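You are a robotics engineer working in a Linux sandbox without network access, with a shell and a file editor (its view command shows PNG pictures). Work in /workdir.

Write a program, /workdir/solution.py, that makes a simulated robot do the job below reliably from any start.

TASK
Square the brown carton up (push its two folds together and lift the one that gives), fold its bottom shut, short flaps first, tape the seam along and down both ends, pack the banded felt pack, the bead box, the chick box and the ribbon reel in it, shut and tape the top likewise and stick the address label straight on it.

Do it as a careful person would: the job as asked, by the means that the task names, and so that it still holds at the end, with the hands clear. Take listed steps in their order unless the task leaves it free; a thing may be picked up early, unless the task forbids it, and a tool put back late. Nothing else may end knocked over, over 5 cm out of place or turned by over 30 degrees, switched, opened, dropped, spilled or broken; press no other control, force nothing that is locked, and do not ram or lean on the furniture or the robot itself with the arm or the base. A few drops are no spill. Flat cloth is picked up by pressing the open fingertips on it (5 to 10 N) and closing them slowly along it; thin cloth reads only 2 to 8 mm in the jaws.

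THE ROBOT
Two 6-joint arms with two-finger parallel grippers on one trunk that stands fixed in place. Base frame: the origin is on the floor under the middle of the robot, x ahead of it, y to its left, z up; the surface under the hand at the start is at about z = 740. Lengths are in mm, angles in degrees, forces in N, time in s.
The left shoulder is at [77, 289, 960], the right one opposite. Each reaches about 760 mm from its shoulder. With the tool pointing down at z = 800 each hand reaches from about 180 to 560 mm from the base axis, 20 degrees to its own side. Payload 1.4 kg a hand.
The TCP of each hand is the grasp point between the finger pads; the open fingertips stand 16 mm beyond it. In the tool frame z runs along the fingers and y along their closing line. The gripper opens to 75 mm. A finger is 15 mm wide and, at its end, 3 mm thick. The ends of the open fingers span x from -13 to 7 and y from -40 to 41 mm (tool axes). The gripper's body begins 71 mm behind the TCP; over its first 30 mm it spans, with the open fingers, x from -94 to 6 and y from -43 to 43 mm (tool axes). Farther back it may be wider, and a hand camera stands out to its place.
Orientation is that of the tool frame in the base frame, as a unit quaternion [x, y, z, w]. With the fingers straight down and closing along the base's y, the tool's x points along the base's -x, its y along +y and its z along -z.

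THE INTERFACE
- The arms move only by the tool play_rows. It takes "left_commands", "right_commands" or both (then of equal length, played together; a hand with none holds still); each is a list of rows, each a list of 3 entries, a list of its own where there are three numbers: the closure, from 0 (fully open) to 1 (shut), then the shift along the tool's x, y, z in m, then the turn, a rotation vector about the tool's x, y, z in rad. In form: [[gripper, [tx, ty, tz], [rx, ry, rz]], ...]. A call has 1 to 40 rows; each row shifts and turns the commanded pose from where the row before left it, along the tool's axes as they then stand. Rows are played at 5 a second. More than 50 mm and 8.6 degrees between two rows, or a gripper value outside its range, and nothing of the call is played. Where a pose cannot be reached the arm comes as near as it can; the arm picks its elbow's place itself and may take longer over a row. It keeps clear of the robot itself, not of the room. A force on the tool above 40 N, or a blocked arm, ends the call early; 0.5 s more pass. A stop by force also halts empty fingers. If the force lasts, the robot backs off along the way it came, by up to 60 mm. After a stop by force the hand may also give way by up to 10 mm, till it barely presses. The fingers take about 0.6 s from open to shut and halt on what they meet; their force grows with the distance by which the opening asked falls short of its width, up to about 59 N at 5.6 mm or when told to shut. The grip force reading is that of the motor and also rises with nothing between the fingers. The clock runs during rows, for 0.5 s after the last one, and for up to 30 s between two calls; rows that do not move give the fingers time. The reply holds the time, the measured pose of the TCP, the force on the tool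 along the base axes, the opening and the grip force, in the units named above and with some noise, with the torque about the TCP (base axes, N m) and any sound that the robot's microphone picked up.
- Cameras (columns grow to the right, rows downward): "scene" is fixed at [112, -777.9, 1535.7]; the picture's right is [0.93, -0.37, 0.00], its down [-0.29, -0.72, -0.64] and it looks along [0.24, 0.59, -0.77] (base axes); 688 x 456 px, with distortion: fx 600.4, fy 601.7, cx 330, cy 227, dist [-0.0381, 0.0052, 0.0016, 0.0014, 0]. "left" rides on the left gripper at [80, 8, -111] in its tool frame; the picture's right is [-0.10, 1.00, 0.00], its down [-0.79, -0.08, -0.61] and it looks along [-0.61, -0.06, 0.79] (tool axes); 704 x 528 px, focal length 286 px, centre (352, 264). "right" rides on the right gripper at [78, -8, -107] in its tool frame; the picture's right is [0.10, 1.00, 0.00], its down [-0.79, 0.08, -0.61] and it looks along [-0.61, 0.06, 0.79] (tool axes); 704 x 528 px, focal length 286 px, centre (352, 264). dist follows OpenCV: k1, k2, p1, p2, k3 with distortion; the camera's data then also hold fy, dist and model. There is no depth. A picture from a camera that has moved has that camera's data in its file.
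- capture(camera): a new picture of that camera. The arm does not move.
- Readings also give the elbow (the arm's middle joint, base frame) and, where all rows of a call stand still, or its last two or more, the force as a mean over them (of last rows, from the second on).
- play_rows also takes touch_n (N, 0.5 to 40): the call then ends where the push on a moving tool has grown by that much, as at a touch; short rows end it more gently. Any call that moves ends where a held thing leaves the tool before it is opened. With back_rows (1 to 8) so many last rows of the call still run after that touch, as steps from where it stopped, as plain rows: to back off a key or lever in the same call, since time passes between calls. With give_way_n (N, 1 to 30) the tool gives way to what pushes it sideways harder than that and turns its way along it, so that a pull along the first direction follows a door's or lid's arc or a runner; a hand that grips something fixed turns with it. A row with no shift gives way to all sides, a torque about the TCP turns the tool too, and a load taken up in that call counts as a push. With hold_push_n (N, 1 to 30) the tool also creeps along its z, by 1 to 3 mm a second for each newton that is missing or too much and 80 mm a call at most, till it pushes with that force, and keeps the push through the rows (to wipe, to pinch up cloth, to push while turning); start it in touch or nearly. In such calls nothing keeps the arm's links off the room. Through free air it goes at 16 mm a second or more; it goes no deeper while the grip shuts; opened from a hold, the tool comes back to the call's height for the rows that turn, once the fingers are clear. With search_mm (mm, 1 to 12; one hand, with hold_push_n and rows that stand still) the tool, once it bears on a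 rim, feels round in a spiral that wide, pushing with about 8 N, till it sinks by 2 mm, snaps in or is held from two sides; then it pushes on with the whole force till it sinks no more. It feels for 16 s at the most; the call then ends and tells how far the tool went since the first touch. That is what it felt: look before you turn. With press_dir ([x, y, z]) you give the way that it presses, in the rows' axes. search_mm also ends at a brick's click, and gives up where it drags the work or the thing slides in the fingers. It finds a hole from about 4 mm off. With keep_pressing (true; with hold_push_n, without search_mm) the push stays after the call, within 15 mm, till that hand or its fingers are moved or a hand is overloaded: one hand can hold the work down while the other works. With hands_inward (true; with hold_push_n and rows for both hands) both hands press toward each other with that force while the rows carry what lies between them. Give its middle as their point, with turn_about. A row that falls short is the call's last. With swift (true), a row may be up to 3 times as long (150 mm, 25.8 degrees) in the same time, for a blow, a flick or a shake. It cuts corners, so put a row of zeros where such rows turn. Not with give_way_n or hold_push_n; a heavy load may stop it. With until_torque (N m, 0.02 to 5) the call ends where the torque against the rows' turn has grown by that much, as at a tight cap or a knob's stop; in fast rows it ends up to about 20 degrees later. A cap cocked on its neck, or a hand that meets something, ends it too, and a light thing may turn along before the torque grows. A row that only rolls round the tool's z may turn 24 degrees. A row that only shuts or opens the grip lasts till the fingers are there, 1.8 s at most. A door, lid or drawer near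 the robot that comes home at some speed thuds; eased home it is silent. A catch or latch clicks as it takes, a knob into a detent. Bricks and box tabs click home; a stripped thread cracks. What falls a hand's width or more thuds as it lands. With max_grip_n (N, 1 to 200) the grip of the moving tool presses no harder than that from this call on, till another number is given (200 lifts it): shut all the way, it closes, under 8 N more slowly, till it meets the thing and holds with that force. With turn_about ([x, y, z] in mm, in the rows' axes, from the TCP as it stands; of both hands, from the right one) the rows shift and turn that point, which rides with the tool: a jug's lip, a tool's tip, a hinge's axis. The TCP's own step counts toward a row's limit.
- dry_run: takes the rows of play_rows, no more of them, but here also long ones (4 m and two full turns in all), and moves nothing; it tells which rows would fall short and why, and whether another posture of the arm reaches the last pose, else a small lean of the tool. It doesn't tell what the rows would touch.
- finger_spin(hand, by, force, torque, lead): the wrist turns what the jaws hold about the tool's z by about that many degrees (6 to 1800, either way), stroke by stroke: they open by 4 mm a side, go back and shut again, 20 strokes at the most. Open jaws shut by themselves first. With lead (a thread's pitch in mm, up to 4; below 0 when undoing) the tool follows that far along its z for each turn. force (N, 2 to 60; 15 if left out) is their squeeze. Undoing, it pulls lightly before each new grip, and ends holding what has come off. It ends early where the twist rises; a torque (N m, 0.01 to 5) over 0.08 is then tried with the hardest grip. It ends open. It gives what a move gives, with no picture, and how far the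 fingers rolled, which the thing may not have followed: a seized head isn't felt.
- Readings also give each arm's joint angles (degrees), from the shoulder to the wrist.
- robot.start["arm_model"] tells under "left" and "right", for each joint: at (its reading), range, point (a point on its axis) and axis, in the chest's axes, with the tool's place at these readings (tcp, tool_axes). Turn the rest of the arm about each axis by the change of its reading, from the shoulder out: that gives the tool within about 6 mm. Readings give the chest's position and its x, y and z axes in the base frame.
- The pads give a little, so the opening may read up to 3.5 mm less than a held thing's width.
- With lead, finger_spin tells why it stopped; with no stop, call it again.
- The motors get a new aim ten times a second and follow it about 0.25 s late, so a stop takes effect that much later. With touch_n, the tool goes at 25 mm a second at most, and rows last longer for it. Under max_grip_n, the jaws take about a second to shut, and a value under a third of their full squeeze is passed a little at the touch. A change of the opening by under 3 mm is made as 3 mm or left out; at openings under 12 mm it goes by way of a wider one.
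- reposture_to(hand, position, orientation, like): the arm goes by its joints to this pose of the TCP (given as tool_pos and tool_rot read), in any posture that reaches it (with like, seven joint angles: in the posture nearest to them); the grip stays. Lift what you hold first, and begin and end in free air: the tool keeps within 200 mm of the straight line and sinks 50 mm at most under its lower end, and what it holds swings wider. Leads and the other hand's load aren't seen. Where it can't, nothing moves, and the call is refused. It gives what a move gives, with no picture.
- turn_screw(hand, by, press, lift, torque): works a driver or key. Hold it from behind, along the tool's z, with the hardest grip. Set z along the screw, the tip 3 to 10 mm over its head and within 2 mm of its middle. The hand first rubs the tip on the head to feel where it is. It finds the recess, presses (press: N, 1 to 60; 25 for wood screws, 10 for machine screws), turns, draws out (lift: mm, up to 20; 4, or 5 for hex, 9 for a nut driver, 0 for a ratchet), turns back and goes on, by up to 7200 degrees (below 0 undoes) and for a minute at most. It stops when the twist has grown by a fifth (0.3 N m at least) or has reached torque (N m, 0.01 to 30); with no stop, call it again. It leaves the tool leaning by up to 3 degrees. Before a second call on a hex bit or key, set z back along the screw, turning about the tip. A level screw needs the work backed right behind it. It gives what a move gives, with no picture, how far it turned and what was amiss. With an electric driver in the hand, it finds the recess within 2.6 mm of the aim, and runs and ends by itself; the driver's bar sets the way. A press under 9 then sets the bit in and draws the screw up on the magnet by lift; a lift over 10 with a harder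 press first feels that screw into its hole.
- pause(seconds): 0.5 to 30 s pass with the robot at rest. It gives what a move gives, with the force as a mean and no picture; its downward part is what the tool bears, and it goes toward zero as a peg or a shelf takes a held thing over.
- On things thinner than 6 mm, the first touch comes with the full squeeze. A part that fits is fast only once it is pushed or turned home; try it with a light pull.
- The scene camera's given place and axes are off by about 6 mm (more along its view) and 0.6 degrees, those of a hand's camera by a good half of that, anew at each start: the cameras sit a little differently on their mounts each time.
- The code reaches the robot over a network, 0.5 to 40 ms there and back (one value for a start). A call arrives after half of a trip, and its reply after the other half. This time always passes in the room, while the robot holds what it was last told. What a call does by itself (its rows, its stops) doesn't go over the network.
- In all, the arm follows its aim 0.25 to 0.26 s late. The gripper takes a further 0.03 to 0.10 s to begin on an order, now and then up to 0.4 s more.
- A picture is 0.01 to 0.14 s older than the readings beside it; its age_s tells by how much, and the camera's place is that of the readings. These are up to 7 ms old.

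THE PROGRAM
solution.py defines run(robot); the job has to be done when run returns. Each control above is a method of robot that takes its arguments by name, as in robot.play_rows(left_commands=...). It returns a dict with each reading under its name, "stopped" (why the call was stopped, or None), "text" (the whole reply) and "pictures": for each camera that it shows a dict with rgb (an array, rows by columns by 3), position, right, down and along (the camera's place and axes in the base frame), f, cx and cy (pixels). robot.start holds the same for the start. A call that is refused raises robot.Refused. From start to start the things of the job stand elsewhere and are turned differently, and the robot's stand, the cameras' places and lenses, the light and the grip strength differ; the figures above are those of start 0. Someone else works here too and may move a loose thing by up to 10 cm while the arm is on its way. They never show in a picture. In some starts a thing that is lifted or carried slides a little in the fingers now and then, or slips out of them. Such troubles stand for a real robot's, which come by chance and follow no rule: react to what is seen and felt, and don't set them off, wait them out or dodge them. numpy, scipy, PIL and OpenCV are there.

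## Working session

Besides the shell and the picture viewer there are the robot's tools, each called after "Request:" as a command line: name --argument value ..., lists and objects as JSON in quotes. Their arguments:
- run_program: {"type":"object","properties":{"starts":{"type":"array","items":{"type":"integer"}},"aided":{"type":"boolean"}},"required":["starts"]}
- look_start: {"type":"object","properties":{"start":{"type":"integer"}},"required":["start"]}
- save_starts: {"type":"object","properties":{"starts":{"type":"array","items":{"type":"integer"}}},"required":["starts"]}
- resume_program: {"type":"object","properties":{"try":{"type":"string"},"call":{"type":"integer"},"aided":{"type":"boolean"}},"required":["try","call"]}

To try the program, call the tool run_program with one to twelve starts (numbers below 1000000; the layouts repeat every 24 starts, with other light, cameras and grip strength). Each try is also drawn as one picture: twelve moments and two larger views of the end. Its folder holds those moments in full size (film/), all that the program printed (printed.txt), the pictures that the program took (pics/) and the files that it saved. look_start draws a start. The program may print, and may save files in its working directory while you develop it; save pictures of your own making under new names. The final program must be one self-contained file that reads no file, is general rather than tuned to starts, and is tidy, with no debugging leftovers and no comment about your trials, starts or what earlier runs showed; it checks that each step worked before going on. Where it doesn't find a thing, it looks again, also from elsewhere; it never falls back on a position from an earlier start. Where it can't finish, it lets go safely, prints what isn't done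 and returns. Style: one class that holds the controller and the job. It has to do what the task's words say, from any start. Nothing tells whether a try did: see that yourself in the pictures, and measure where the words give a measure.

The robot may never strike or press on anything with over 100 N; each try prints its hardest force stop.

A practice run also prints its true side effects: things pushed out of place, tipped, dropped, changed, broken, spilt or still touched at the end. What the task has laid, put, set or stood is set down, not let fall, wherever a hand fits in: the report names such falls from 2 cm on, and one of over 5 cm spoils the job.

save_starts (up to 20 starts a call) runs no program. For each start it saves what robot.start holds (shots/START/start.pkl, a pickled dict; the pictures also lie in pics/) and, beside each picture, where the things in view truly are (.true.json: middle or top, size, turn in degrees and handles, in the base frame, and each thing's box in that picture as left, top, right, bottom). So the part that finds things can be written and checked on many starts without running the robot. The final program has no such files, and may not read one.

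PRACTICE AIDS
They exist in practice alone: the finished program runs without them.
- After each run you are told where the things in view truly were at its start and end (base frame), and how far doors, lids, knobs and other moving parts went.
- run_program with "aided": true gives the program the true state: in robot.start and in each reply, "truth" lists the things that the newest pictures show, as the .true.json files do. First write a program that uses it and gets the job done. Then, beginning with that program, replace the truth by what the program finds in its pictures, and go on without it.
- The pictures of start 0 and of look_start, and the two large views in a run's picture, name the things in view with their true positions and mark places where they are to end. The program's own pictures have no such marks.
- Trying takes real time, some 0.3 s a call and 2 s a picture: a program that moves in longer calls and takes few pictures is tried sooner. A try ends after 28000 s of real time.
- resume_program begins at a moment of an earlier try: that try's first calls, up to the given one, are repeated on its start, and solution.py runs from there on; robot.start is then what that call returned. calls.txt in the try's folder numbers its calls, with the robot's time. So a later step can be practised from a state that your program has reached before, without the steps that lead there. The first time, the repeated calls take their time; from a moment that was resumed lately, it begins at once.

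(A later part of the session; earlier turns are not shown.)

```bash
cd /workdir; cat > /tmp/a2.py <<'E'
import sys; sys.path.insert(0,'/workdir')
from x3 import *
for k in map(int,sys.argv[1:]):
    g=Blind(k); g.say=lambda *a:0
    go(g,0,1); start=g.places['gun']; p=g.handy_place()
    roll=lambda p:on_table(p)[0]+on_table(p)[1]@ROLL
    m=lambda place:min(margin(g.gun_grip(place, grip, [height, 0])).min() for grip, height in ((TAPING_GRIP, 90), (TURNING_GRIP, 70)))
    print(k,'gun',f0(start),'roll',f0(roll(start)),'handy',f0(p),f0(roll(p)),'margins',f0([m(p+A(0,d,0)) for d in (0,-20,-40,-60)]),'ashore',f0([g.ashore(bulk('gun',p+A(0,d,0))['gun roll']) for d in (0,-20,-40,-60)]),'flat',f0(g.places['flat carton']),'gap %.0f'%g.gap(['gun'],[g.blocks['carton']]))
E
python3 /tmp/a2.py 0 1 2 3 4 5 6 7 8 9 10 11 12 14; ls st
```

```text
0 gun [512 -606 6] roll [405 -558 740] handy [521 -577 21] [405 -558 740] margins [19 20 21 22] ashore [116 96 76 56] flat [300 -189 -86] gap 63
1 gun [627 -555 5] roll [520 -507 740] handy [597 -495 35] [480 -507 740] margins [21 20 17 12] ashore [160 140 120 100] flat [446 -100 -90] gap 90
2 gun [647 -484 30] roll [530 -485 740] handy [643 -454 45] [530 -485 740] margins [18 14 5 -17] ashore [152 152 144 124] flat [370 -120 -75] gap 69
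3 gun [510 -657 5] roll [403 -608 740] handy [518 -627 20] [403 -608 740] margins [19 20 21 22] ashore [25 18 13 4] flat [408 -252 -178] gap 176
4 gun [705 -552 17] roll [590 -527 740] handy [627 -521 32] [510 -527 740] margins [19 17 11 -8] ashore [58 42 30 28] flat [430 -145 -99] gap 73
5 gun [661 -586 -17] roll [581 -500 740] handy [657 -483 38] [541 -500 740] margins [20 19 8 -12] ashore [73 57 40 26] flat [474 -164 -32] gap 50
6 gun [685 -604 -6] roll [589 -536 740] handy [626 -537 29] [509 -536 740] margins [18 20 21 10] ashore [75 59 46 41] flat [526 -141 -83] gap 77
7 gun [637 -552 3] roll [532 -500 740] handy [646 -472 43] [532 -500 740] margins [19 12 -2 -19] ashore [152 148 128 108] flat [375 -190 -67] gap 24
8 gun [602 -606 8] roll [493 -563 740] handy [610 -566 28] [493 -563 740] margins [21 23 15 -0] ashore [108 88 68 48] flat [382 -252 -116] gap 41
9 gun [635 -490 25] roll [518 -481 740] handy [634 -460 40] [518 -481 740] margins [20 22 23 16] ashore [164 164 148 128] flat [422 -136 -112] gap 36
10 gun [515 -693 8] roll [406 -650 740] handy [521 -673 18] [406 -650 740] margins [22 20 7 -18] ashore [24 4 4 4] flat [372 -269 -97] gap 51
11 gun [720 -501 8] roll [611 -457 740] handy [645 -431 43] [531 -457 740] margins [18 18 13 2] ashore [152 152 152 152] flat [439 -237 -5] gap 22
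12 gun [545 -677 12] roll [433 -642 740] handy [550 -657 22] [433 -642 740] margins [18 9 -18 -18] ashore [32 12 4 4] flat [443 -227 -99] gap 83
14 gun [665 -692 6] roll [557 -645 740] handy [591 -672 16] [477 -645 740] margins [13 2 -19 -19] ashore [32 12 4 4] flat [446 -241 -95] gap 83
10.2_350.3_-252.7.pk
10.4_399.2_-253.2.pk
10.4_428.7_-290.2.pk
10.6_434.4_-369.2.pk
11.8_361.1_-206.4.pk
11.9_360.0_-252.8.pk
14.7_428.3_-288.2.pk
14.8_334.9_-252.2.pk
14.9_434.9_-305.0.pk
15.1_331.6_-206.6.pk
16.3_349.2_-252.5.pk
16.6_343.8_-206.6.pk
17.9_350.5_-206.5.pk
18.0_354.3_-252.4.pk
18.8_427.5_-184.8.pk
19.1_435.1_-184.3.pk
19.7_427.5_-194.2.pk
19.8_349.6_-206.6.pk
2.1_298.9_-204.0.pk
2.3_298.9_-251.2.pk
2.4_298.9_-250.9.pk
20.0_435.2_-192.9.pk
20.6_427.5_-250.8.pk
20.7_351.6_-252.1.pk
20.9_435.2_-249.7.pk
21.4_352.1_-252.1.pk
21.7_364.9_-206.6.pk
22.4_342.0_-184.1.pk
22.4_342.7_-184.0.pk
23.1_356.9_-252.1.pk
23.7_341.8_-156.1.pk
24.3_342.0_-126.7.pk
24.8_341.0_-206.6.pk
26.0_327.2_-251.8.pk
26.3_351.8_-206.6.pk
27.4_349.1_-206.5.pk
27.7_354.0_-252.2.pk
28.8_351.7_-252.1.pk
29.2_341.9_-228.1.pk
29.3_341.7_-299.6.pk
29.7_346.8_-206.6.pk
3.5_434.7_-387.5.pk
3.6_435.0_-388.0.pk
30.9_341.8_-368.8.pk
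31.6_359.7_-206.6.pk
31.7_349.9_-251.8.pk
32.5_349.9_-251.8.pk
32.8_341.6_-201.4.pk
34.2_359.4_-252.2.pk
34.7_341.5_-129.5.pk
34.8_338.3_-206.6.pk
36.3_348.2_-206.6.pk
36.9_316.6_-252.0.pk
37.4_344.7_-206.6.pk
38.8_350.2_-252.0.pk
39.9_344.7_-206.6.pk
41.1_350.8_-252.0.pk
41.2_341.4_-298.2.pk
41.8_358.2_-206.6.pk
43.0_354.3_-251.7.pk
43.7_354.4_-251.7.pk
44.7_341.3_-199.8.pk
44.9_333.7_-206.7.pk
45.4_370.2_-252.1.pk
46.4_426.9_-258.4.pk
46.4_427.1_-259.0.pk
46.4_437.1_-259.6.pk
46.4_437.2_-257.6.pk
46.9_345.6_-206.7.pk
47.2_341.3_-92.3.pk
47.9_436.5_-236.1.pk
48.4_338.0_-251.2.pk
48.8_436.2_-230.1.pk
49.1_422.8_-227.8.pk
49.2_423.1_-227.3.pk
49.4_344.7_-206.7.pk
49.5_433.6_-226.7.pk
49.5_436.0_-229.9.pk
49.8_423.1_-227.7.pk
5.1_298.9_-252.8.pk
5.1_298.9_-253.4.pk
5.2_435.1_-387.4.pk
5.3_436.5_-387.2.pk
5.5_298.9_-206.6.pk
50.0_352.6_-251.6.pk
50.3_345.4_-206.7.pk
50.5_435.8_-229.1.pk
50.8_433.9_-226.4.pk
51.0_345.5_-206.7.pk
51.0_422.7_-226.9.pk
51.2_435.8_-229.0.pk
51.7_345.5_-206.7.pk
52.0_433.7_-229.0.pk
52.1_362.0_-251.6.pk
52.2_433.7_-226.2.pk
52.3_419.3_-220.6.pk
52.4_345.5_-206.7.pk
52.8_432.0_-228.4.pk
53.5_432.7_-226.1.pk
53.6_431.2_-228.0.pk
53.7_417.7_-215.7.pk
53.8_420.7_-211.2.pk
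54.3_431.1_-227.6.pk
54.4_341.2_-297.5.pk
54.4_366.1_-251.1.pk
54.5_356.7_-206.6.pk
55.0_419.5_-213.6.pk
55.0_431.5_-226.1.pk
55.1_366.0_-251.1.pk
55.2_430.9_-227.1.pk
55.7_430.4_-226.2.pk
56.4_422.2_-214.9.pk
56.4_429.4_-226.2.pk
56.5_420.3_-211.3.pk
56.6_358.9_-206.6.pk
56.8_384.8_-251.7.pk
57.1_429.2_-226.2.pk
57.3_431.6_-225.8.pk
57.7_420.6_-210.2.pk
57.8_420.2_-210.8.pk
57.8_428.5_-226.2.pk
57.9_341.1_-198.6.pk
58.3_430.1_-209.5.pk
58.5_428.9_-226.2.pk
58.6_377.1_-206.6.pk
59.0_423.1_-208.6.pk
59.1_421.5_-210.8.pk
59.2_424.8_-223.9.pk
59.6_429.5_-225.8.pk
59.7_352.3_-250.6.pk
60.0_421.5_-217.8.pk
60.4_421.8_-206.2.pk
60.5_424.0_-210.3.pk
60.7_420.8_-210.7.pk
60.8_341.1_-87.0.pk
61.1_429.5_-255.4.pk
61.2_362.7_-251.0.pk
61.4_420.3_-209.6.pk
61.8_424.0_-206.1.pk
61.8_426.4_-210.1.pk
61.9_350.6_-206.7.pk
61.9_431.0_-226.0.pk
63.2_425.8_-205.9.pk
63.2_430.8_-208.9.pk
63.4_354.0_-250.8.pk
63.4_355.7_-206.7.pk
64.3_428.6_-225.7.pk
64.5_349.3_-206.7.pk
64.5_424.2_-205.8.pk
65.3_430.4_-225.8.pk
65.8_424.4_-205.7.pk
65.9_352.2_-250.2.pk
65.9_430.9_-256.6.pk
66.2_431.3_-225.8.pk
66.6_352.0_-206.7.pk
66.6_352.3_-250.2.pk
67.1_423.9_-205.5.pk
67.1_433.0_-225.8.pk
68.2_430.0_-225.7.pk
68.3_365.1_-250.9.pk
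68.4_425.3_-202.3.pk
68.5_368.5_-206.7.pk
68.8_341.0_-297.3.pk
69.3_428.7_-225.7.pk
69.5_426.1_-198.9.pk
7.3_432.4_-348.2.pk
7.4_434.6_-373.7.pk
7.6_350.1_-253.0.pk
7.6_397.2_-253.6.pk
70.5_426.9_-197.4.pk
70.5_429.5_-225.7.pk
71.2_325.8_-249.6.pk
71.7_430.4_-225.7.pk
71.8_338.9_-206.7.pk
72.4_340.9_-196.7.pk
72.8_432.7_-225.7.pk
72.9_350.0_-249.8.pk
73.4_348.3_-206.7.pk
73.5_430.2_-254.7.pk
73.7_434.8_-225.8.pk
74.6_434.3_-225.8.pk
75.5_433.2_-225.8.pk
75.9_340.9_-82.1.pk
76.8_432.8_-225.8.pk
78.3_430.9_-225.9.pk
8.0_342.6_-206.4.pk
80.5_429.9_-226.3.pk
82.8_428.3_-226.6.pk
84.4_340.8_-291.0.pk
84.9_426.7_-226.5.pk
85.1_340.8_-296.7.pk
86.6_428.1_-227.2.pk
87.5_431.2_-227.0.pk
88.7_340.8_-200.8.pk
9.5_350.4_-252.7.pk
9.7_399.1_-253.2.pk
9.9_344.4_-206.4.pk
90.3_430.5_-255.0.pk
91.6_408.3_-349.6.pk
lay14.pk
src_2300
```

```bash
cd /workdir; rm st/[0-9]*.pk; cat > /tmp/a3.py <<'E'
import sys; sys.path.insert(0,'/workdir')
from x3 import *
g=Blind(1); g.say=lambda *a:0
go(g,0,2); goal=g.places['flat carton']
steps = [(2, 0, 0, 14, 0), (2, 18, 1, 0, 0), (30, 6, 0, 0, 0), (80, 4, 0, 0, 0), (105, 4, 0, 0, SLIDE)]
w=g.squaring(on_table(goal), steps, dict.fromkeys(SIDE, 0))['right']
c,r=g.balls('right',w['q'][0],w['opening']); gp=block_gaps(c,[g.blocks['gun roll']])-r
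for i in np.argsort(gp)[:6]: print(i,f0(c[i]),r[i],'%.0f'%gp[i])
print(g.blocks['gun roll'],g.pose('right',w['q'][0],TIP))
E
python3 /tmp/a3.py
```

```text
35 [502 -433 801] 13.5 -7
36 [477 -433 801] 13.5 -4
26 [502 -422 785] 10.0 2
27 [484 -422 785] 10.0 4
37 [452 -434 801] 13.5 10
40 [490 -450 831] 22.0 11
(array([ 480.21117863, -507.05710986,  769.        ]), array([[ 0.81449309, -0.58017326,  0.        ],
       [ 0.58017326,  0.81449309,  0.        ],
       [ 0.        ,  0.        ,  1.        ]]), array([55., 53., 29.])) (array([ 445.8151515 , -384.32534992,  744.09114735]), array([[-9.99975134e-01, -6.28046281e-03, -3.20748807e-03],
       [-7.04213065e-03,  9.13480592e-01,  4.06821358e-01],
       [ 3.74951692e-04,  4.06833829e-01, -9.13502104e-01]]))
```

```bash
cd /workdir; python3 - <<'E'
from ed import *
sub(25,'''    return {"gun roll": (origin + axes @ ROLL, axes, vec(55, 53, GUN_HEIGHT)),
            "gun nose"''','''    return {**{f"gun roll {number}": block for number, block in enumerate(disc(origin + axes @ ROLL, 53, GUN_HEIGHT))},
            "gun nose"''')
sub(38,"(30 - self.clearance(hand, way[\"q\"], fixed, way[\"opening\"]).min()) / 10","(20 - self.clearance(hand, way[\"q\"], fixed, way[\"opening\"]).min()) / 8")
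sub(70,"combinations((0, -40, -80), (0,), range(-20, 91, 5))","combinations((0, -40, -80), (0, -20), range(-20, 91, 5))",
"""            return min(least, 18) - np.abs(place - start) @ vec(0.03, 0, 0.02)""",
"""            inland = min(self.ashore(block) for block in bulk("gun", place).values() if block[2][2] == GUN_HEIGHT)
            return min(least, 18) - np.abs(place - start) @ vec(0.03, 0, 0.02) + (start - place)[1] / 10 * (inland > 30)""")
E
sed -n '/def handy_place/,/return max/p' src/70_tape.py; sed -i "s/\['gun roll'\]/['gun roll 0']/" /tmp/a2.py; python3 /tmp/a2.py 0 1 2 3 4 5 10 | cut -c1-90; python3 /tmp/a1.py 0 1 2 4 | grep awk
```

```text
    def handy_place(self):
        """A place near the gun's own at which the hand can take it with the camera toward the nose, as taping needs."""
        start = self.places["gun"]
        places = [start + step for step in np.column_stack(combinations((0, -40, -80), (0, -20), range(-20, 91, 5)))]
        places = [place - np.pad(((turn(Z, place[2]) - turn(Z, start[2])) @ ROLL)[:2], (0, 1)) for place in places]

        def room(place):
            least = min(margin(self.gun_grip(place, grip, [height, 0])).min() for grip, height in ((TAPING_GRIP, 90), (TURNING_GRIP, 70)))
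            inland = min(self.ashore(block) for block in bulk("gun", place).values() if block[2][2] == GUN_HEIGHT)
            return min(least, 18) - np.abs(place - start) @ vec(0.03, 0, 0.02) + (start - place)[1] / 10 * (inland > 30)

        return max(places, key=room)
0 gun [512 -606 6] roll [405 -558 740] handy [479 -607 16] [365 -578 740] margins [20 21 2
1 gun [627 -555 5] roll [520 -507 740] handy [598 -525 30] [480 -527 740] margins [17 19 1
2 gun [647 -484 30] roll [530 -485 740] handy [645 -484 40] [530 -505 740] margins [18 14 
3 gun [510 -657 5] roll [403 -608 740] handy [518 -627 20] [403 -608 740] margins [19 20 2
4 gun [705 -552 17] roll [590 -527 740] handy [627 -541 32] [510 -547 740] margins [17 11 
5 gun [661 -586 -17] roll [581 -500 740] handy [657 -503 38] [541 -520 740] margins [19 8 
10 gun [515 -693 8] roll [406 -650 740] handy [518 -703 13] [406 -670 740] margins [18 17 
0 [300 -189 -86] feeder [518 106 -90] awk 42.7 -> [350 -165 -90]
1 [446 -100 -90] feeder [631 161 -90] awk 0.1 -> [446 -100 -90]
2 [370 -120 -75] feeder [598 152 -105] awk 2.5 -> [390 -115 -96]
4 [430 -145 -99] feeder [643 84 -116] awk 0.6 -> [430 -145 -99]
```

```bash
cd /workdir; python3 - <<'E'
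from ed import *
cut(70,"        def room(place):","        return max(places, key=room)",'''        def room(place):
            q = np.vstack([self.gun_grip(place, grip, [height, 0]) for grip, height in ((TAPING_GRIP, 90), (TURNING_GRIP, 70))])
            aside = 0.1 if self.ashore(patch(place, -150, -50, 110)) > 10 else -0.3
            return (min(margin(q).min(), self.clearance("right", q, [self.blocks["beam"]]).min(), 18)
                    - np.abs(place - start) @ vec(0.04, 0, 0.02) + aside * (start - place)[1])

''')
E
python3 /tmp/a2.py 0 1 2 3 4 5 10 12 14| cut -c1-90; (python3 /tmp/m1.py 10 14 & python3 /tmp/m1.py 11 3; wait)
```

```text
0 gun [512 -606 6] roll [405 -558 740] handy [520 -556 41] [405 -578 740] margins [20 15 8
1 gun [627 -555 5] roll [520 -507 740] handy [598 -525 30] [480 -527 740] margins [17 19 1
2 gun [647 -484 30] roll [530 -485 740] handy [645 -484 40] [530 -505 740] margins [18 14 
3 gun [510 -657 5] roll [403 -608 740] handy [518 -586 40] [403 -608 740] margins [19 11 -
4 gun [705 -552 17] roll [590 -527 740] handy [627 -511 37] [510 -527 740] margins [17 12 
5 gun [661 -586 -17] roll [581 -500 740] handy [609 -454 53] [501 -500 740] margins [17 11
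10 gun [515 -693 8] roll [406 -650 740] handy [483 -653 28] [366 -650 740] margins [19 13 
12 gun [545 -677 12] roll [433 -642 740] handy [510 -647 27] [393 -642 740] margins [19 12
14 gun [665 -692 6] roll [557 -645 740] handy [631 -553 81] [557 -645 740] margins [-19 -1
  !! 45  {'right hand out of reach': (21, '[526 -542 760]', '[-26 84 15 88 82 -119]')}
  !! 47  {'right hand out of reach': (0, '[525 -544 768]', '[-26 84 14 89 81 -118]')}
  !! 162  {'right hand out of reach': (9, '[503 -372 917]', '[-17 58 36 89 76 30]')}
11 FAIL after step 7: an arm was stopped on its way ['seal', 'take_gun', 'grasp_gun', 'approach', 'begin'] W [ 420. -105.] flat[439 -237 -5] bead[365 205 0] ribbon[335 100 -90] flat[432 -144 -50] flat[390 -90 -90] t 258 cpu 24
10 OK W [ 410. -150.] flat[372 -269 -97] bead[380 130 0] chick[485 190 -60] ribbon[275 -5 0] flat[350 -240 -90] felt[350 -80 30] bead[370 -40 -45] chick[370 -40 -45] t 771 cpu 53
  !! 45  {'right hand out of reach': (17, '[434 -697 769]', '[-45 83 15 84 83 -119]')}
  !! 47  {'right hand out of reach': (0, '[432 -698 775]', '[-45 83 15 85 83 -118]')}
3 OK W [ 420. -135.] flat[408 -252 -178] chick[485 220 -90] flat[393 -205 -133] flat[350 -190 -90] felt[370 -40 -20] bead[370 -70 5] chick[370 -40 -20] t 752 cpu 46
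  !! 141  {'right hand out of reach': (13, '[464 -544 873]', '[-38 68 26 89 79 38]')}
14 FAIL after step 7: an arm was stopped on its way ['seal', 'take_gun', 'grasp_gun', 'approach', 'begin'] W [ 420. -135.] flat[446 -241 -95] felt[380 190 0] flat[410 -165 -90] t 234 cpu 20
```

```bash
cd /workdir; python3 - <<'E'
from ed import *
cut(70,"        start = self.places[\"gun\"]\n        places = [start + step","    def take_gun",'''        start = self.places["gun"]

        def moved(step):
            return start + step - np.pad(((turn(Z, start[2] + step[2]) - turn(Z, start[2])) @ ROLL)[:2], (0, 1))

        def room(step):
            q = np.vstack([self.gun_grip(moved(step), grip, [height, 0]) for grip, height in ((TAPING_GRIP, 90), (TURNING_GRIP, 70))])
            aside = 0.1 if self.ashore(patch(moved(step), -150, -50, 110)) > 10 else -0.3
            return (min(margin(q).min(), self.clearance("right", q, [self.blocks["beam"]]).min(), 18)
                    - np.abs(step) @ vec(0.04, -aside, 0.02))

        return moved(max(np.column_stack(combinations((0, -40, -80), (0, -20), range(-20, 91, 5))), key=room))

''')
E
python3 /tmp/a2.py 0 1 2 3 4 5 10 11 12 14| cut -c1-90; (python3 /tmp/m1.py 14 & python3 /tmp/m1.py 11; wait)
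```

```text
0 gun [512 -606 6] roll [405 -558 740] handy [521 -577 21] [405 -558 740] margins [19 20 2
1 gun [627 -555 5] roll [520 -507 740] handy [597 -515 35] [480 -527 740] margins [20 17 1
2 gun [647 -484 30] roll [530 -485 740] handy [645 -484 40] [530 -505 740] margins [18 14 
3 gun [510 -657 5] roll [403 -608 740] handy [518 -627 20] [403 -608 740] margins [19 20 2
4 gun [705 -552 17] roll [590 -527 740] handy [627 -521 32] [510 -527 740] margins [19 17 
5 gun [661 -586 -17] roll [581 -500 740] handy [657 -483 38] [541 -500 740] margins [20 19
10 gun [515 -693 8] roll [406 -650 740] handy [521 -673 18] [406 -650 740] margins [22 20 
11 gun [720 -501 8] roll [611 -457 740] handy [645 -451 43] [531 -477 740] margins [18 13 
12 gun [545 -677 12] roll [433 -642 740] handy [550 -657 22] [433 -642 740] margins [18 9 
14 gun [665 -692 6] roll [557 -645 740] handy [591 -672 16] [477 -645 740] margins [13 2 -
14 OK W [ 420. -135.] flat[446 -241 -95] felt[380 190 0] flat[410 -165 -90] felt[400 -40 30] bead[400 -40 -20] chick[400 -40 30] t 728 cpu 51
11 OK W [ 420. -105.] flat[439 -237 -5] bead[365 205 0] ribbon[335 100 0] flat[410 -147 -50] flat[410 -115 -95] felt[400 -40 5] bead[400 -40 5] chick[425 -95 -30] t 738 cpu 54
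```

```bash
cd /workdir; cat > solution.py <<'E'
import sys; sys.path.insert(0,'/workdir')
from x3 import *
@guarded
def run(robot):
    g=Dev(robot,None,at=1) if robot else Blind(1); go(g)
E
cp solution.py drv_all.py
```

```text
(no output)
```

Request:
run_program --starts '[1,3,5,14]' --aided true

```text
start 1: the program ran to its end; ended at 431 s after 204 calls; force stops 0; side effects: none; picture: runs/088_start1/film.png
truly, at the start (base frame, mm): brown carton middle [433.0, -105.0, 742.0], turned -90.0 degrees; banded felt pack middle [288.0, 242.0, 753.0], turned 80.0 degrees; brown carton inside top [391.0, -105.0, 818.0], turned -90.0 degrees; bead box middle [372.0, 131.0, 754.0], turned 160.0 degrees; chick box middle [629.0, 25.0, 757.0], turned 136.0 degrees; ribbon reel middle [415.0, 279.0, 752.0], turned 103.0 degrees; address label middle [588.0, 155.0, 815.0], turned -90.0 degrees; brown carton left bottom flap middle [351.0, -70.0, 748.0], turned to 0.0 degrees (shut 90.0, open 0.0); brown carton front bottom flap middle [347.0, -105.0, 742.0], turned to 0.0 degrees (shut 90.0, open 0.0); brown carton left wall middle [433.0, -70.0, 748.0], turned to 2.0 degrees (shut 90.0, open 0.0); brown carton back bottom flap middle [347.0, -255.0, 751.0], turned to 0.0 degrees (shut 90.0, open 0.0); brown carton back wall middle [433.0, -255.0, 751.0], turned to 178.0 degrees (shut 90.0, open 0.0); brown carton right bottom flap middle [351.0, -290.0, 744.0], turned to -0.0 degrees (shut 90.0, open 0.0); brown carton left top flap middle [515.0, -70.0, 748.0], turned to 0.0 degrees (shut 90.0, open 0.0); brown carton front top flap middle [519.0, -105.0, 742.0], turned to 0.0 degrees (shut 90.0, open 0.0); brown carton right wall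 middle [433.0, -290.0, 744.0], turned to 2.0 degrees (shut 90.0, open 0.0)
truly, at the end (base frame, mm): brown carton middle [430.0, -172.0, 864.0], turned -11.0 degrees; banded felt pack middle [288.0, 242.0, 753.0], turned 80.0 degrees; brown carton inside top [445.0, -96.0, 906.0], turned -11.0 degrees; bead box middle [372.0, 131.0, 754.0], turned 160.0 degrees; chick box middle [629.0, 25.0, 757.0], turned 136.0 degrees; ribbon reel middle [415.0, 279.0, 752.0], turned 103.0 degrees; address label middle [588.0, 155.0, 815.0], turned -90.0 degrees; brown carton left bottom flap middle [375.0, -84.0, 907.0], turned to 92.4 degrees (shut 90.0, open 0.0); brown carton back bottom flap middle [457.0, -59.0, 912.0], turned to 90.3 degrees (shut 90.0, open 0.0); brown carton left wall middle [338.0, -75.0, 864.0], turned to 88.0 degrees (shut 90.0, open 0.0); brown carton front bottom flap middle [438.0, -134.0, 912.0], turned to 90.3 degrees (shut 90.0, open 0.0); brown carton back wall middle [465.0, -22.0, 864.0], turned to 92.0 degrees (shut 90.0, open 0.0); brown carton right bottom flap middle [520.0, -110.0, 908.0], turned to 90.4 degrees (shut 90.0, open 0.0); brown carton left top flap middle [338.0, -75.0, 782.0], turned to -0.0 degrees (shut 90.0, open 0.0); brown carton back top flap middle [465.0, -23.0, 778.0], turned to 0.9 degrees (shut 90.0, open 0.0); brown carton right wall middle [557.0, -118.0, 864.0], turned to 88.0 degrees (shut 90.0, open 0.0)
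truly, parts that move: brown carton left bottom flap turns from 90 (shut) to 0 (open) degrees: 0 at the start, 0 to 152.7 on the way, 92.4 at the end; brown carton front bottom flap turns from 90 (shut) to 0 (open) degrees: 0 at the start, 0 to 90.4 on the way, 90.3 at the end; brown carton left wall turns from 90 (shut) to 0 (open) degrees: 2 at the start, 2 to 135 on the way, 88 at the end; brown carton back bottom flap turns from 90 (shut) to 0 (open) degrees: 0 at the start, -19.1 to 90.4 on the way, 90.3 at the end; brown carton back wall turns from 90 (shut) to 0 (open) degrees: 178 at the start, 45 to 178 on the way, 92 at the end; brown carton right bottom flap turns from 90 (shut) to 0 (open) degrees: -0 at the start, -0 to 149.3 on the way, 90.4 at the end; brown carton left top flap turns from 90 (shut) to 0 (open) degrees: 0 at the start, 0 to 0 on the way, -0 at the end; brown carton front top flap turns from 90 (shut) to 0 (open) degrees: 0 at the start, -0.2 to 1.7 on the way, 1.2 at the end

start 3: the program ran to its end; ended at 112 s after 64 calls; force stops 0; side effects: none; picture: runs/088_start3/film.png
truly, at the start (base frame, mm): banded felt pack middle [374.0, 183.0, 753.0], turned 85.0 degrees; brown carton inside top [409.0, -212.0, 818.0], turned -178.0 degrees; bead box middle [194.0, 177.0, 754.0], turned 4.0 degrees; chick box middle [331.0, -30.0, 757.0], turned 91.0 degrees; ribbon reel middle [252.0, -7.0, 752.0], turned 90.0 degrees; address label middle [488.0, 55.0, 815.0], turned -90.0 degrees; brown carton back bottom flap middle [258.0, -172.0, 751.0], turned to 0.0 degrees (shut 90.0, open 0.0); brown carton back wall middle [260.0, -258.0, 751.0], turned to 178.0 degrees (shut 90.0, open 0.0); brown carton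 front bottom flap middle [408.0, -167.0, 742.0], turned to 0.0 degrees (shut 90.0, open 0.0); brown carton left bottom flap middle [443.0, -170.0, 748.0], turned to 0.0 degrees (shut 90.0, open 0.0); brown carton back top flap middle [263.0, -344.0, 751.0], turned to 0.0 degrees (shut 90.0, open 0.0); brown carton left wall middle [445.0, -253.0, 748.0], turned to 2.0 degrees (shut 90.0, open 0.0); label feeder middle [514.0, 55.0, 777.0], turned -90.0 degrees; brown carton front top flap middle [413.0, -340.0, 742.0], turned to 0.0 degrees (shut 90.0, open 0.0); brown carton left top flap middle [448.0, -335.0, 748.0], turned to 0.0 degrees (shut 90.0, open 0.0)
truly, at the end (base frame, mm): chick box middle [486.0, 218.0, 757.0], turned -89.0 degrees; ribbon reel middle [252.0, -7.0, 752.0], turned 90.0 degrees; address label middle [488.0, 55.0, 815.0], turned -90.0 degrees; brown carton left bottom flap middle [443.0, -170.0, 748.0], turned to 0.0 degrees (shut 90.0, open 0.0); brown carton back top flap middle [263.0, -344.0, 751.0], turned to 0.0 degrees (shut 90.0, open 0.0); brown carton front bottom flap middle [408.0, -167.0, 742.0], turned to 0.0 degrees (shut 90.0, open 0.0); brown carton left wall middle [445.0, -253.0, 748.0], turned to 2.0 degrees (shut 90.0, open 0.0); brown carton back wall middle [260.0, -258.0, 751.0], turned to 178.0 degrees (shut 90.0, open 0.0); brown carton right bottom flap middle [223.0, -177.0, 744.0], turned to -0.0 degrees (shut 90.0, open 0.0); brown carton left top flap middle [448.0, -335.0, 748.0], turned to 0.0 degrees (shut 90.0, open 0.0); brown carton back bottom flap middle [258.0, -172.0, 751.0], turned to 0.0 degrees (shut 90.0, open 0.0); label feeder middle [514.0, 55.0, 777.0], turned -90.0 degrees; brown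 carton front top flap middle [413.0, -340.0, 742.0], turned to 0.0 degrees (shut 90.0, open 0.0); leaflet middle [727.0, -320.0, 873.0], turned -90.0 degrees; red tape gun middle [375.0, -635.0, 769.0], turned 19.0 degrees; tissue paper ream middle [728.0, 90.0, 755.0], turned -87.0 degrees
truly, parts that move: brown carton back bottom flap turns from 90 (shut) to 0 (open) degrees: 0 at the start, 0 to 0 on the way, 0 at the end; brown carton back wall turns from 90 (shut) to 0 (open) degrees: 178 at the start, 178 to 178 on the way, 178 at the end; brown carton front bottom flap turns from 90 (shut) to 0 (open) degrees: 0 at the start, 0 to 0 on the way, 0 at the end; brown carton left bottom flap turns from 90 (shut) to 0 (open) degrees: 0 at the start, 0 to 0 on the way, 0 at the end; brown carton back top flap turns from 90 (shut) to 0 (open) degrees: 0 at the start, 0 to 0 on the way, 0 at the end; brown carton left wall turns from 90 (shut) to 0 (open) degrees: 2 at the start, 2 to 2 on the way, 2 at the end; brown carton front top flap turns from 90 (shut) to 0 (open) degrees: 0 at the start, 0 to 0 on the way, 0 at the end; brown carton left top flap turns from 90 (shut) to 0 (open) degrees: 0 at the start, 0 to 0 on the way, 0 at the end

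start 5: the program ran to its end; ended at 374 s after 179 calls; force stops 0; side effects: post gun is still touched; picture: runs/088_start5/film.png
truly, at the start (base frame, mm): brown carton middle [468.0, -168.0, 742.0], turned -33.0 degrees; banded felt pack middle [499.0, 71.0, 753.0], turned 109.0 degrees; brown carton inside top [445.0, -203.0, 818.0], turned -33.0 degrees; bead box middle [498.0, 181.0, 754.0], turned -4.0 degrees; chick box middle [647.0, -27.0, 757.0], turned 117.0 degrees; ribbon reel middle [402.0, 99.0, 752.0], turned 102.0 degrees; address label middle [651.0, 220.0, 815.0], turned -90.0 degrees; brown carton left bottom flap middle [394.0, -218.0, 748.0], turned to 0.0 degrees (shut 90.0, open 0.0); brown carton left wall middle [438.0, -149.0, 748.0], turned to 2.0 degrees (shut 90.0, open 0.0); brown carton front bottom flap middle [421.0, -241.0, 742.0], turned to 0.0 degrees (shut 90.0, open 0.0); brown carton left top flap middle [483.0, -79.0, 748.0], turned to 0.0 degrees (shut 90.0, open 0.0); brown carton front top flap middle [514.0, -95.0, 742.0], turned to 0.0 degrees (shut 90.0, open 0.0); brown carton back bottom flap middle [548.0, -321.0, 751.0], turned to 0.0 degrees (shut 90.0, open 0.0); brown carton back wall middle [594.0, -249.0, 751.0], turned to 178.0 degrees (shut 90.0, open 0.0); brown carton right bottom flap middle [579.0, -337.0, 744.0], turned to -0.0 degrees (shut 90.0, open 0.0); brown carton back top flap middle [641.0, -176.0, 751.0], turned to 0.0 degrees (shut 90.0, open 0.0)
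truly, at the end (base frame, mm): brown carton middle [286.0, -159.0, 864.0], turned -26.0 degrees; banded felt pack middle [499.0, 71.0, 753.0], turned 109.0 degrees; chick box middle [647.0, -27.0, 757.0], turned 117.0 degrees; address label middle [651.0, 220.0, 815.0], turned -90.0 degrees; brown carton right bottom flap middle [390.0, -121.0, 908.0], turned to 91.0 degrees (shut 90.0, open 0.0); brown carton back wall middle [359.0, -23.0, 864.0], turned to 92.6 degrees (shut 90.0, open 0.0); red tape gun middle [501.0, -177.0, 1055.0], turned 96.0 degrees; brown carton back bottom flap middle [358.0, -24.0, 950.0], turned to 1.0 degrees (shut 90.0, open 0.0); brown carton right wall middle [423.0, -139.0, 864.0], turned to 87.4 degrees (shut 90.0, open 0.0); brown carton left bottom flap middle [248.0, -57.0, 932.0], turned to 51.8 degrees (shut 90.0, open 0.0); brown carton front bottom flap middle [287.0, -158.0, 950.0], turned to 0.9 degrees (shut 90.0, open 0.0); brown carton left wall middle [222.0, -43.0, 864.0], turned to 87.4 degrees (shut 90.0, open 0.0); brown carton right top flap middle [423.0, -139.0, 782.0], turned to -0.0 degrees (shut 90.0, open 0.0); brown carton front top flap middle [286.0, -159.0, 778.0], turned to 0.0 degrees (shut 90.0, open 0.0); brown carton left top flap middle [222.0, -43.0, 782.0], turned to 0.2 degrees (shut 90.0, open 0.0)
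truly, parts that move: brown carton left bottom flap turns from 90 (shut) to 0 (open) degrees: 0 at the start, -0.3 to 93.6 on the way, 51.8 at the end; brown carton left wall turns from 90 (shut) to 0 (open) degrees: 2 at the start, 2 to 135 on the way, 87.4 at the end; brown carton front bottom flap turns from 90 (shut) to 0 (open) degrees: 0 at the start, -0.1 to 5.6 on the way, 0.9 at the end; brown carton left top flap turns from 90 (shut) to 0 (open) degrees: 0 at the start, 0 to 0.5 on the way, 0.2 at the end; brown carton front top flap turns from 90 (shut) to 0 (open) degrees: 0 at the start, -7.4 to 5.3 on the way, 0 at the end; brown carton back bottom flap turns from 90 (shut) to 0 (open) degrees: 0 at the start, -15.8 to 7.8 on the way, 1 at the end; brown carton back wall turns from 90 (shut) to 0 (open) degrees: 178 at the start, 45 to 178 on the way, 92.6 at the end; brown carton right bottom flap turns from 90 (shut) to 0 (open) degrees: -0 at the start, -0 to 147.7 on the way, 91 at the end

start 14: the program ran to its end; ended at 502 s after 230 calls; force stops 0; side effects: none; picture: runs/088_start14/film.png
truly, at the start (base frame, mm): brown carton middle [448.0, -254.0, 742.0], turned -96.0 degrees; banded felt pack middle [545.0, 8.0, 753.0], turned -87.0 degrees; brown carton inside top [406.0, -250.0, 818.0], turned -96.0 degrees; bead box middle [583.0, 121.0, 754.0], turned 19.0 degrees; chick box middle [466.0, 107.0, 757.0], turned 8.0 degrees; ribbon reel middle [367.0, 96.0, 752.0], turned 146.0 degrees; address label middle [638.0, 5.0, 815.0], turned -90.0 degrees; brown carton left bottom flap middle [369.0, -211.0, 748.0], turned to 0.0 degrees (shut 90.0, open 0.0); brown carton front bottom flap middle [362.0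, -245.0, 742.0], turned to 0.0 degrees (shut 90.0, open 0.0); brown carton left wall middle [451.0, -219.0, 748.0], turned to 2.0 degrees (shut 90.0, open 0.0); brown carton left top flap middle [533.0, -227.0, 748.0], turned to 0.0 degrees (shut 90.0, open 0.0); brown carton back bottom flap middle [347.0, -394.0, 751.0], turned to 0.0 degrees (shut 90.0, open 0.0); brown carton front top flap middle [533.0, -262.0, 742.0], turned to 0.0 degrees (shut 90.0, open 0.0); brown carton back wall middle [433.0, -403.0, 751.0], turned to 178.0 degrees (shut 90.0, open 0.0); brown carton back top flap middle [519.0, -411.0, 751.0], turned to 0.0 degrees (shut 90.0, open 0.0); label feeder middle [664.0, 5.0, 777.0], turned -90.0 degrees
truly, at the end (base frame, mm): brown carton middle [443.0, -205.0, 864.0], turned -12.0 degrees; banded felt pack middle [385.0, 184.0, 753.0], turned 179.0 degrees; brown carton inside top [458.0, -130.0, 906.0], turned -12.0 degrees; bead box middle [583.0, 121.0, 754.0], turned 19.0 degrees; chick box middle [473.0, 36.0, 757.0], turned 11.0 degrees; ribbon reel middle [367.0, 96.0, 752.0], turned 146.0 degrees; address label middle [638.0, 5.0, 815.0], turned -90.0 degrees; brown carton left bottom flap middle [386.0, -115.0, 908.0], turned to 90.1 degrees (shut 90.0, open 0.0); brown carton back bottom flap middle [466.0, -92.0, 912.0], turned to 90.3 degrees (shut 90.0, open 0.0); brown carton front bottom flap middle [450.0, -168.0, 912.0], turned to 90.3 degrees (shut 90.0, open 0.0); brown carton left wall middle [349.0, -107.0, 864.0], turned to 89.9 degrees (shut 90.0, open 0.0); brown carton back wall middle [474.0, -55.0, 864.0], turned to 90.1 degrees (shut 90.0, open 0.0); brown carton right bottom flap middle [531.0, -145.0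, 908.0], turned to 90.0 degrees (shut 90.0, open 0.0); brown carton left top flap middle [349.0, -107.0, 782.0], turned to -0.0 degrees (shut 90.0, open 0.0); brown carton back top flap middle [474.0, -56.0, 778.0], turned to 1.3 degrees (shut 90.0, open 0.0); brown carton front top flap middle [443.0, -204.0, 778.0], turned to 1.1 degrees (shut 90.0, open 0.0)
truly, parts that move: brown carton left bottom flap turns from 90 (shut) to 0 (open) degrees: 0 at the start, -0.3 to 149 on the way, 90.1 at the end; brown carton front bottom flap turns from 90 (shut) to 0 (open) degrees: 0 at the start, -1.9 to 90.4 on the way, 90.3 at the end; brown carton left wall turns from 90 (shut) to 0 (open) degrees: 2 at the start, 2 to 135 on the way, 89.9 at the end; brown carton left top flap turns from 90 (shut) to 0 (open) degrees: 0 at the start, 0 to 0 on the way, -0 at the end; brown carton back bottom flap turns from 90 (shut) to 0 (open) degrees: 0 at the start, -17.9 to 90.3 on the way, 90.3 at the end; brown carton front top flap turns from 90 (shut) to 0 (open) degrees: 0 at the start, -0.8 to 1.3 on the way, 1.1 at the end; brown carton back wall turns from 90 (shut) to 0 (open) degrees: 178 at the start, 45 to 178 on the way, 90.1 at the end; brown carton back top flap turns from 90 (shut) to 0 (open) degrees: 0 at the start, 0 to 7.3 on the way, 1.3 at the end
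```

```bash
cd /workdir; ./lg.sh 088 22 1; ./lg.sh 088 8 3; ./lg.sh 088 32 5; ./lg.sh 088 8 14
```

```text
--- 088_start1
130 274.3 BOX [389 -97 864] az140  bbf:46 btf:1 fbf:49 lbf:93 rbf:91 rw:88
130 274.3    skew 2
130 274.3 == step 7 fold_long cpu 2
133 282.8    fit gun 1 x1 0.98 [602 -514 35] d [-2 1 0]
140 292.8    fit carton 1 x1 0.96 [407 -90 -1 1 90 90 45 50 -3 1 0 -3] d [1 -0 -1]
  !! 162  {'heard': 'rip, rip'}
  !! 164  {'heard': 'rip, rip'}
  !! 166  {'heard': 'rip, rip'}
  !! 180  {'heard': 'snap'}
191 392.2    fit carton 2 x1 0.96 [407 -92 0 1 90 90 88 87 -1 -0 2 -4] d [0 -1 0]
191 392.2 BOX [389 -97 864] az141  bbf:90 btf:1 fbf:90 lbf:93 rbf:91 rw:88
191 392.2    skew 2
191 392.2 == step 8 seal cpu 3
194 399.3    fit carton 2 x1 0.98 [407 -93 -1 2 90 90 88 87 -1 -0 2 -1] d [-0 -2 -1]
199 416.2    fit carton 2 x1 0.60 [469 -87 1 0 90 90 90 90 11 -6 3 11] d [32 5 1]
199 416.2    fit carton 2 x8 0.68 [473 -92 -3 -0 90 90 90 90 2 2 4 9] d [36 -1 -3]
199 416.2 BOX [448 -97 864] az169  bbf:90 btf:1 fbf:90 ftf:1 lbf:92 rbf:90
199 416.2    skew 2
199 416.2 == step 9 lay_down cpu 6
202 426.3    fit carton 1 x1 0.79 [472 -94 0 -0 90 90 90 90 -0 2 8 9] d [-0 -2 0]
202 426.3    fit carton 1 x1 0.80 [468 -104 1 -0 90 90 90 90 0 2 7 9] d [-4 -12 1]
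FAIL Trouble('the fingers missed the flap') [('<lambda>', 1777), ('stand_up', 1338)]
--- 088_start3
 38  56.0 survey flat 0.99 [409 -250 -178]; gun 0.99 [513 -654 5]; feeder 0.82 [517 60 -90]; ribbon 0.96 [251 -3 9]; felt 0.97 [372 187 85]; bead 0.75 [192 180 185]; chick 0.81 [331 -26 91];
 38  56.0 == step 0 look_round cpu 11
 41  71.0    fit gun 1 x1 0.95 [517 -655 5] d [5 -1 -0]
 48  79.6 == step 1 ready_gun cpu 0
 51  86.5    fit chick box 1 x1 0.96 [331 -26 92] d [1 0 0]
  !! 64  {'right hand out of reach, approached as far as the arm can': "row 14 (row 14: the arm would meet the robot's body; short by 13.0 mm and 3.0 degrees)"}
FAIL Trouble('an arm was stopped on its way') [('make_room', 1230), ('approach', 880), ('begin', 875), ('arrive', 859), ('travel', 850)]
--- 088_start5
 73 135.4    fit carton 2 x1 0.99 [416 -141 -96] d [6 -1 0]
 73 135.4 == step 2 make_room cpu 12
 76 138.3    fit carton 2 x1 0.96 [416 -142 -96] d [0 -1 -0]
 94 192.3    fit carton 2 x1 0.92 [404 -214 0 3 -1 -1 0 0 -1 -0 -0 -2] d [-6 -7 0]
 94 192.3 BOX [403 -217 819] az84 x[-0.10 -0.99 -0.00]z[0.99 -0.10 -0.00] rw:93
 94 192.3    skew -89
 94 192.3 == step 3 square cpu 1
 97 199.6    fit carton 1 x1 0.98 [403 -214 0 2 -1 -1 -0 1 -1 -0 -0 -1] d [-1 0 0]
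105 215.8    fit carton 2 x1 0.98 [410 -100 -0 1 0 1 -4 4 -0 -1 1 0] d [-10 5 -0]
105 215.8 BOX [409 -102 864] az140  bbf:-3 fbf:1 ftf:2 rw:89
105 215.8    skew 1
105 215.8 == step 4 <lambda> cpu 1
108 221.9    fit carton 2 x1 0.99 [411 -99 -0 0 1 0 -3 1 1 0 1 1] d [1 0 -0]
122 244.3    fit carton 2 x1 0.98 [411 -99 -2 2 54 50 -0 2 0 -1 2 -0] d [0 1 -2]
122 244.3 BOX [408 -99 864] az139  bbf:-3 btf:2 fbf:1 lbf:50 rbf:50 rw:88
122 244.3    skew 2
122 244.3 == step 5 fold_short cpu 4
125 248.7    fit carton 2 x1 0.97 [409 -97 1 2 51 51 -2 1 0 1 2 -0] d [-1 2 1]
137 287.2    fit carton 2 x1 0.97 [409 -104 -2 -1 90 90 -2 0 -0 -1 2 0] d [-2 -5 -2]
137 287.2 BOX [406 -106 864] az137  bbf:-3 fbf:1 ftf:1 lbf:52 rbf:90 rw:91
137 287.2    skew -1
137 287.2 == step 6 crease_short cpu 3
140 292.9    fit carton 2 x1 0.98 [408 -104 0 -1 90 90 -3 2 -0 -1 2 0] d [-1 0 0]
155 327.6    fit carton 2 x1 0.74 [383 -115 16 -3 90 90 7 55 -0 -1 2 -0] d [-26 -11 16]
155 327.6    fit carton 2 x8 0.72 [383 -114 15 -4 90 90 9 87 -0 -1 2 -0] d [-25 -10 15]
155 327.6 BOX [379 -122 864] az154  bbf:1 btf:1 fbf:1 lbf:52 rbf:89 rw:90
155 327.6    skew 0
155 327.6 == step 7 fold_long cpu 3
158 336.7    fit gun 1 x1 0.99 [648 -487 36] d [-2 -0 -1]
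165 348.5    fit carton 1 x1 0.61 [383 -114 0 -1 90 90 5 61 -0 -1 2 -0] d [0 1 0]
165 348.5    fit carton 1 x1 0.60 [381 -116 1 2 90 90 1 66 -0 -1 2 -0] d [-1 -1 1]
FAIL Trouble("the tape didn't take on the end wall") [('seal', 1769), ('tape', 1593)]
--- 088_start14
220 471.2 == step 9 lay_down cpu 6
223 480.0    fit carton 1 x1 0.78 [467 -125 -1 0 90 90 90 90 -6 -7 3 1] d [-2 -2 -1]
223 480.0    fit carton 1 x1 0.79 [428 -165 -15 1 90 90 90 90 -6 -7 5 1] d [-41 -42 -15]
226 487.3    fit carton 2 x1 0.65 [467 -122 1 -0 90 90 90 90 -6 -6 -3 6] d [-2 1 1]
226 487.3    fit carton 2 x8 0.65 [467 -121 2 -0 90 90 90 90 -5 -8 -4 4] d [-2 1 2]
226 487.3 BOX [458 -130 864] az168  bbf:90 btf:1 fbf:90 ftf:1 lbf:90
226 487.3    skew 0
FAIL Trouble('the fingers missed the flap') [('<lambda>', 1777), ('stand_up', 1338)]
```

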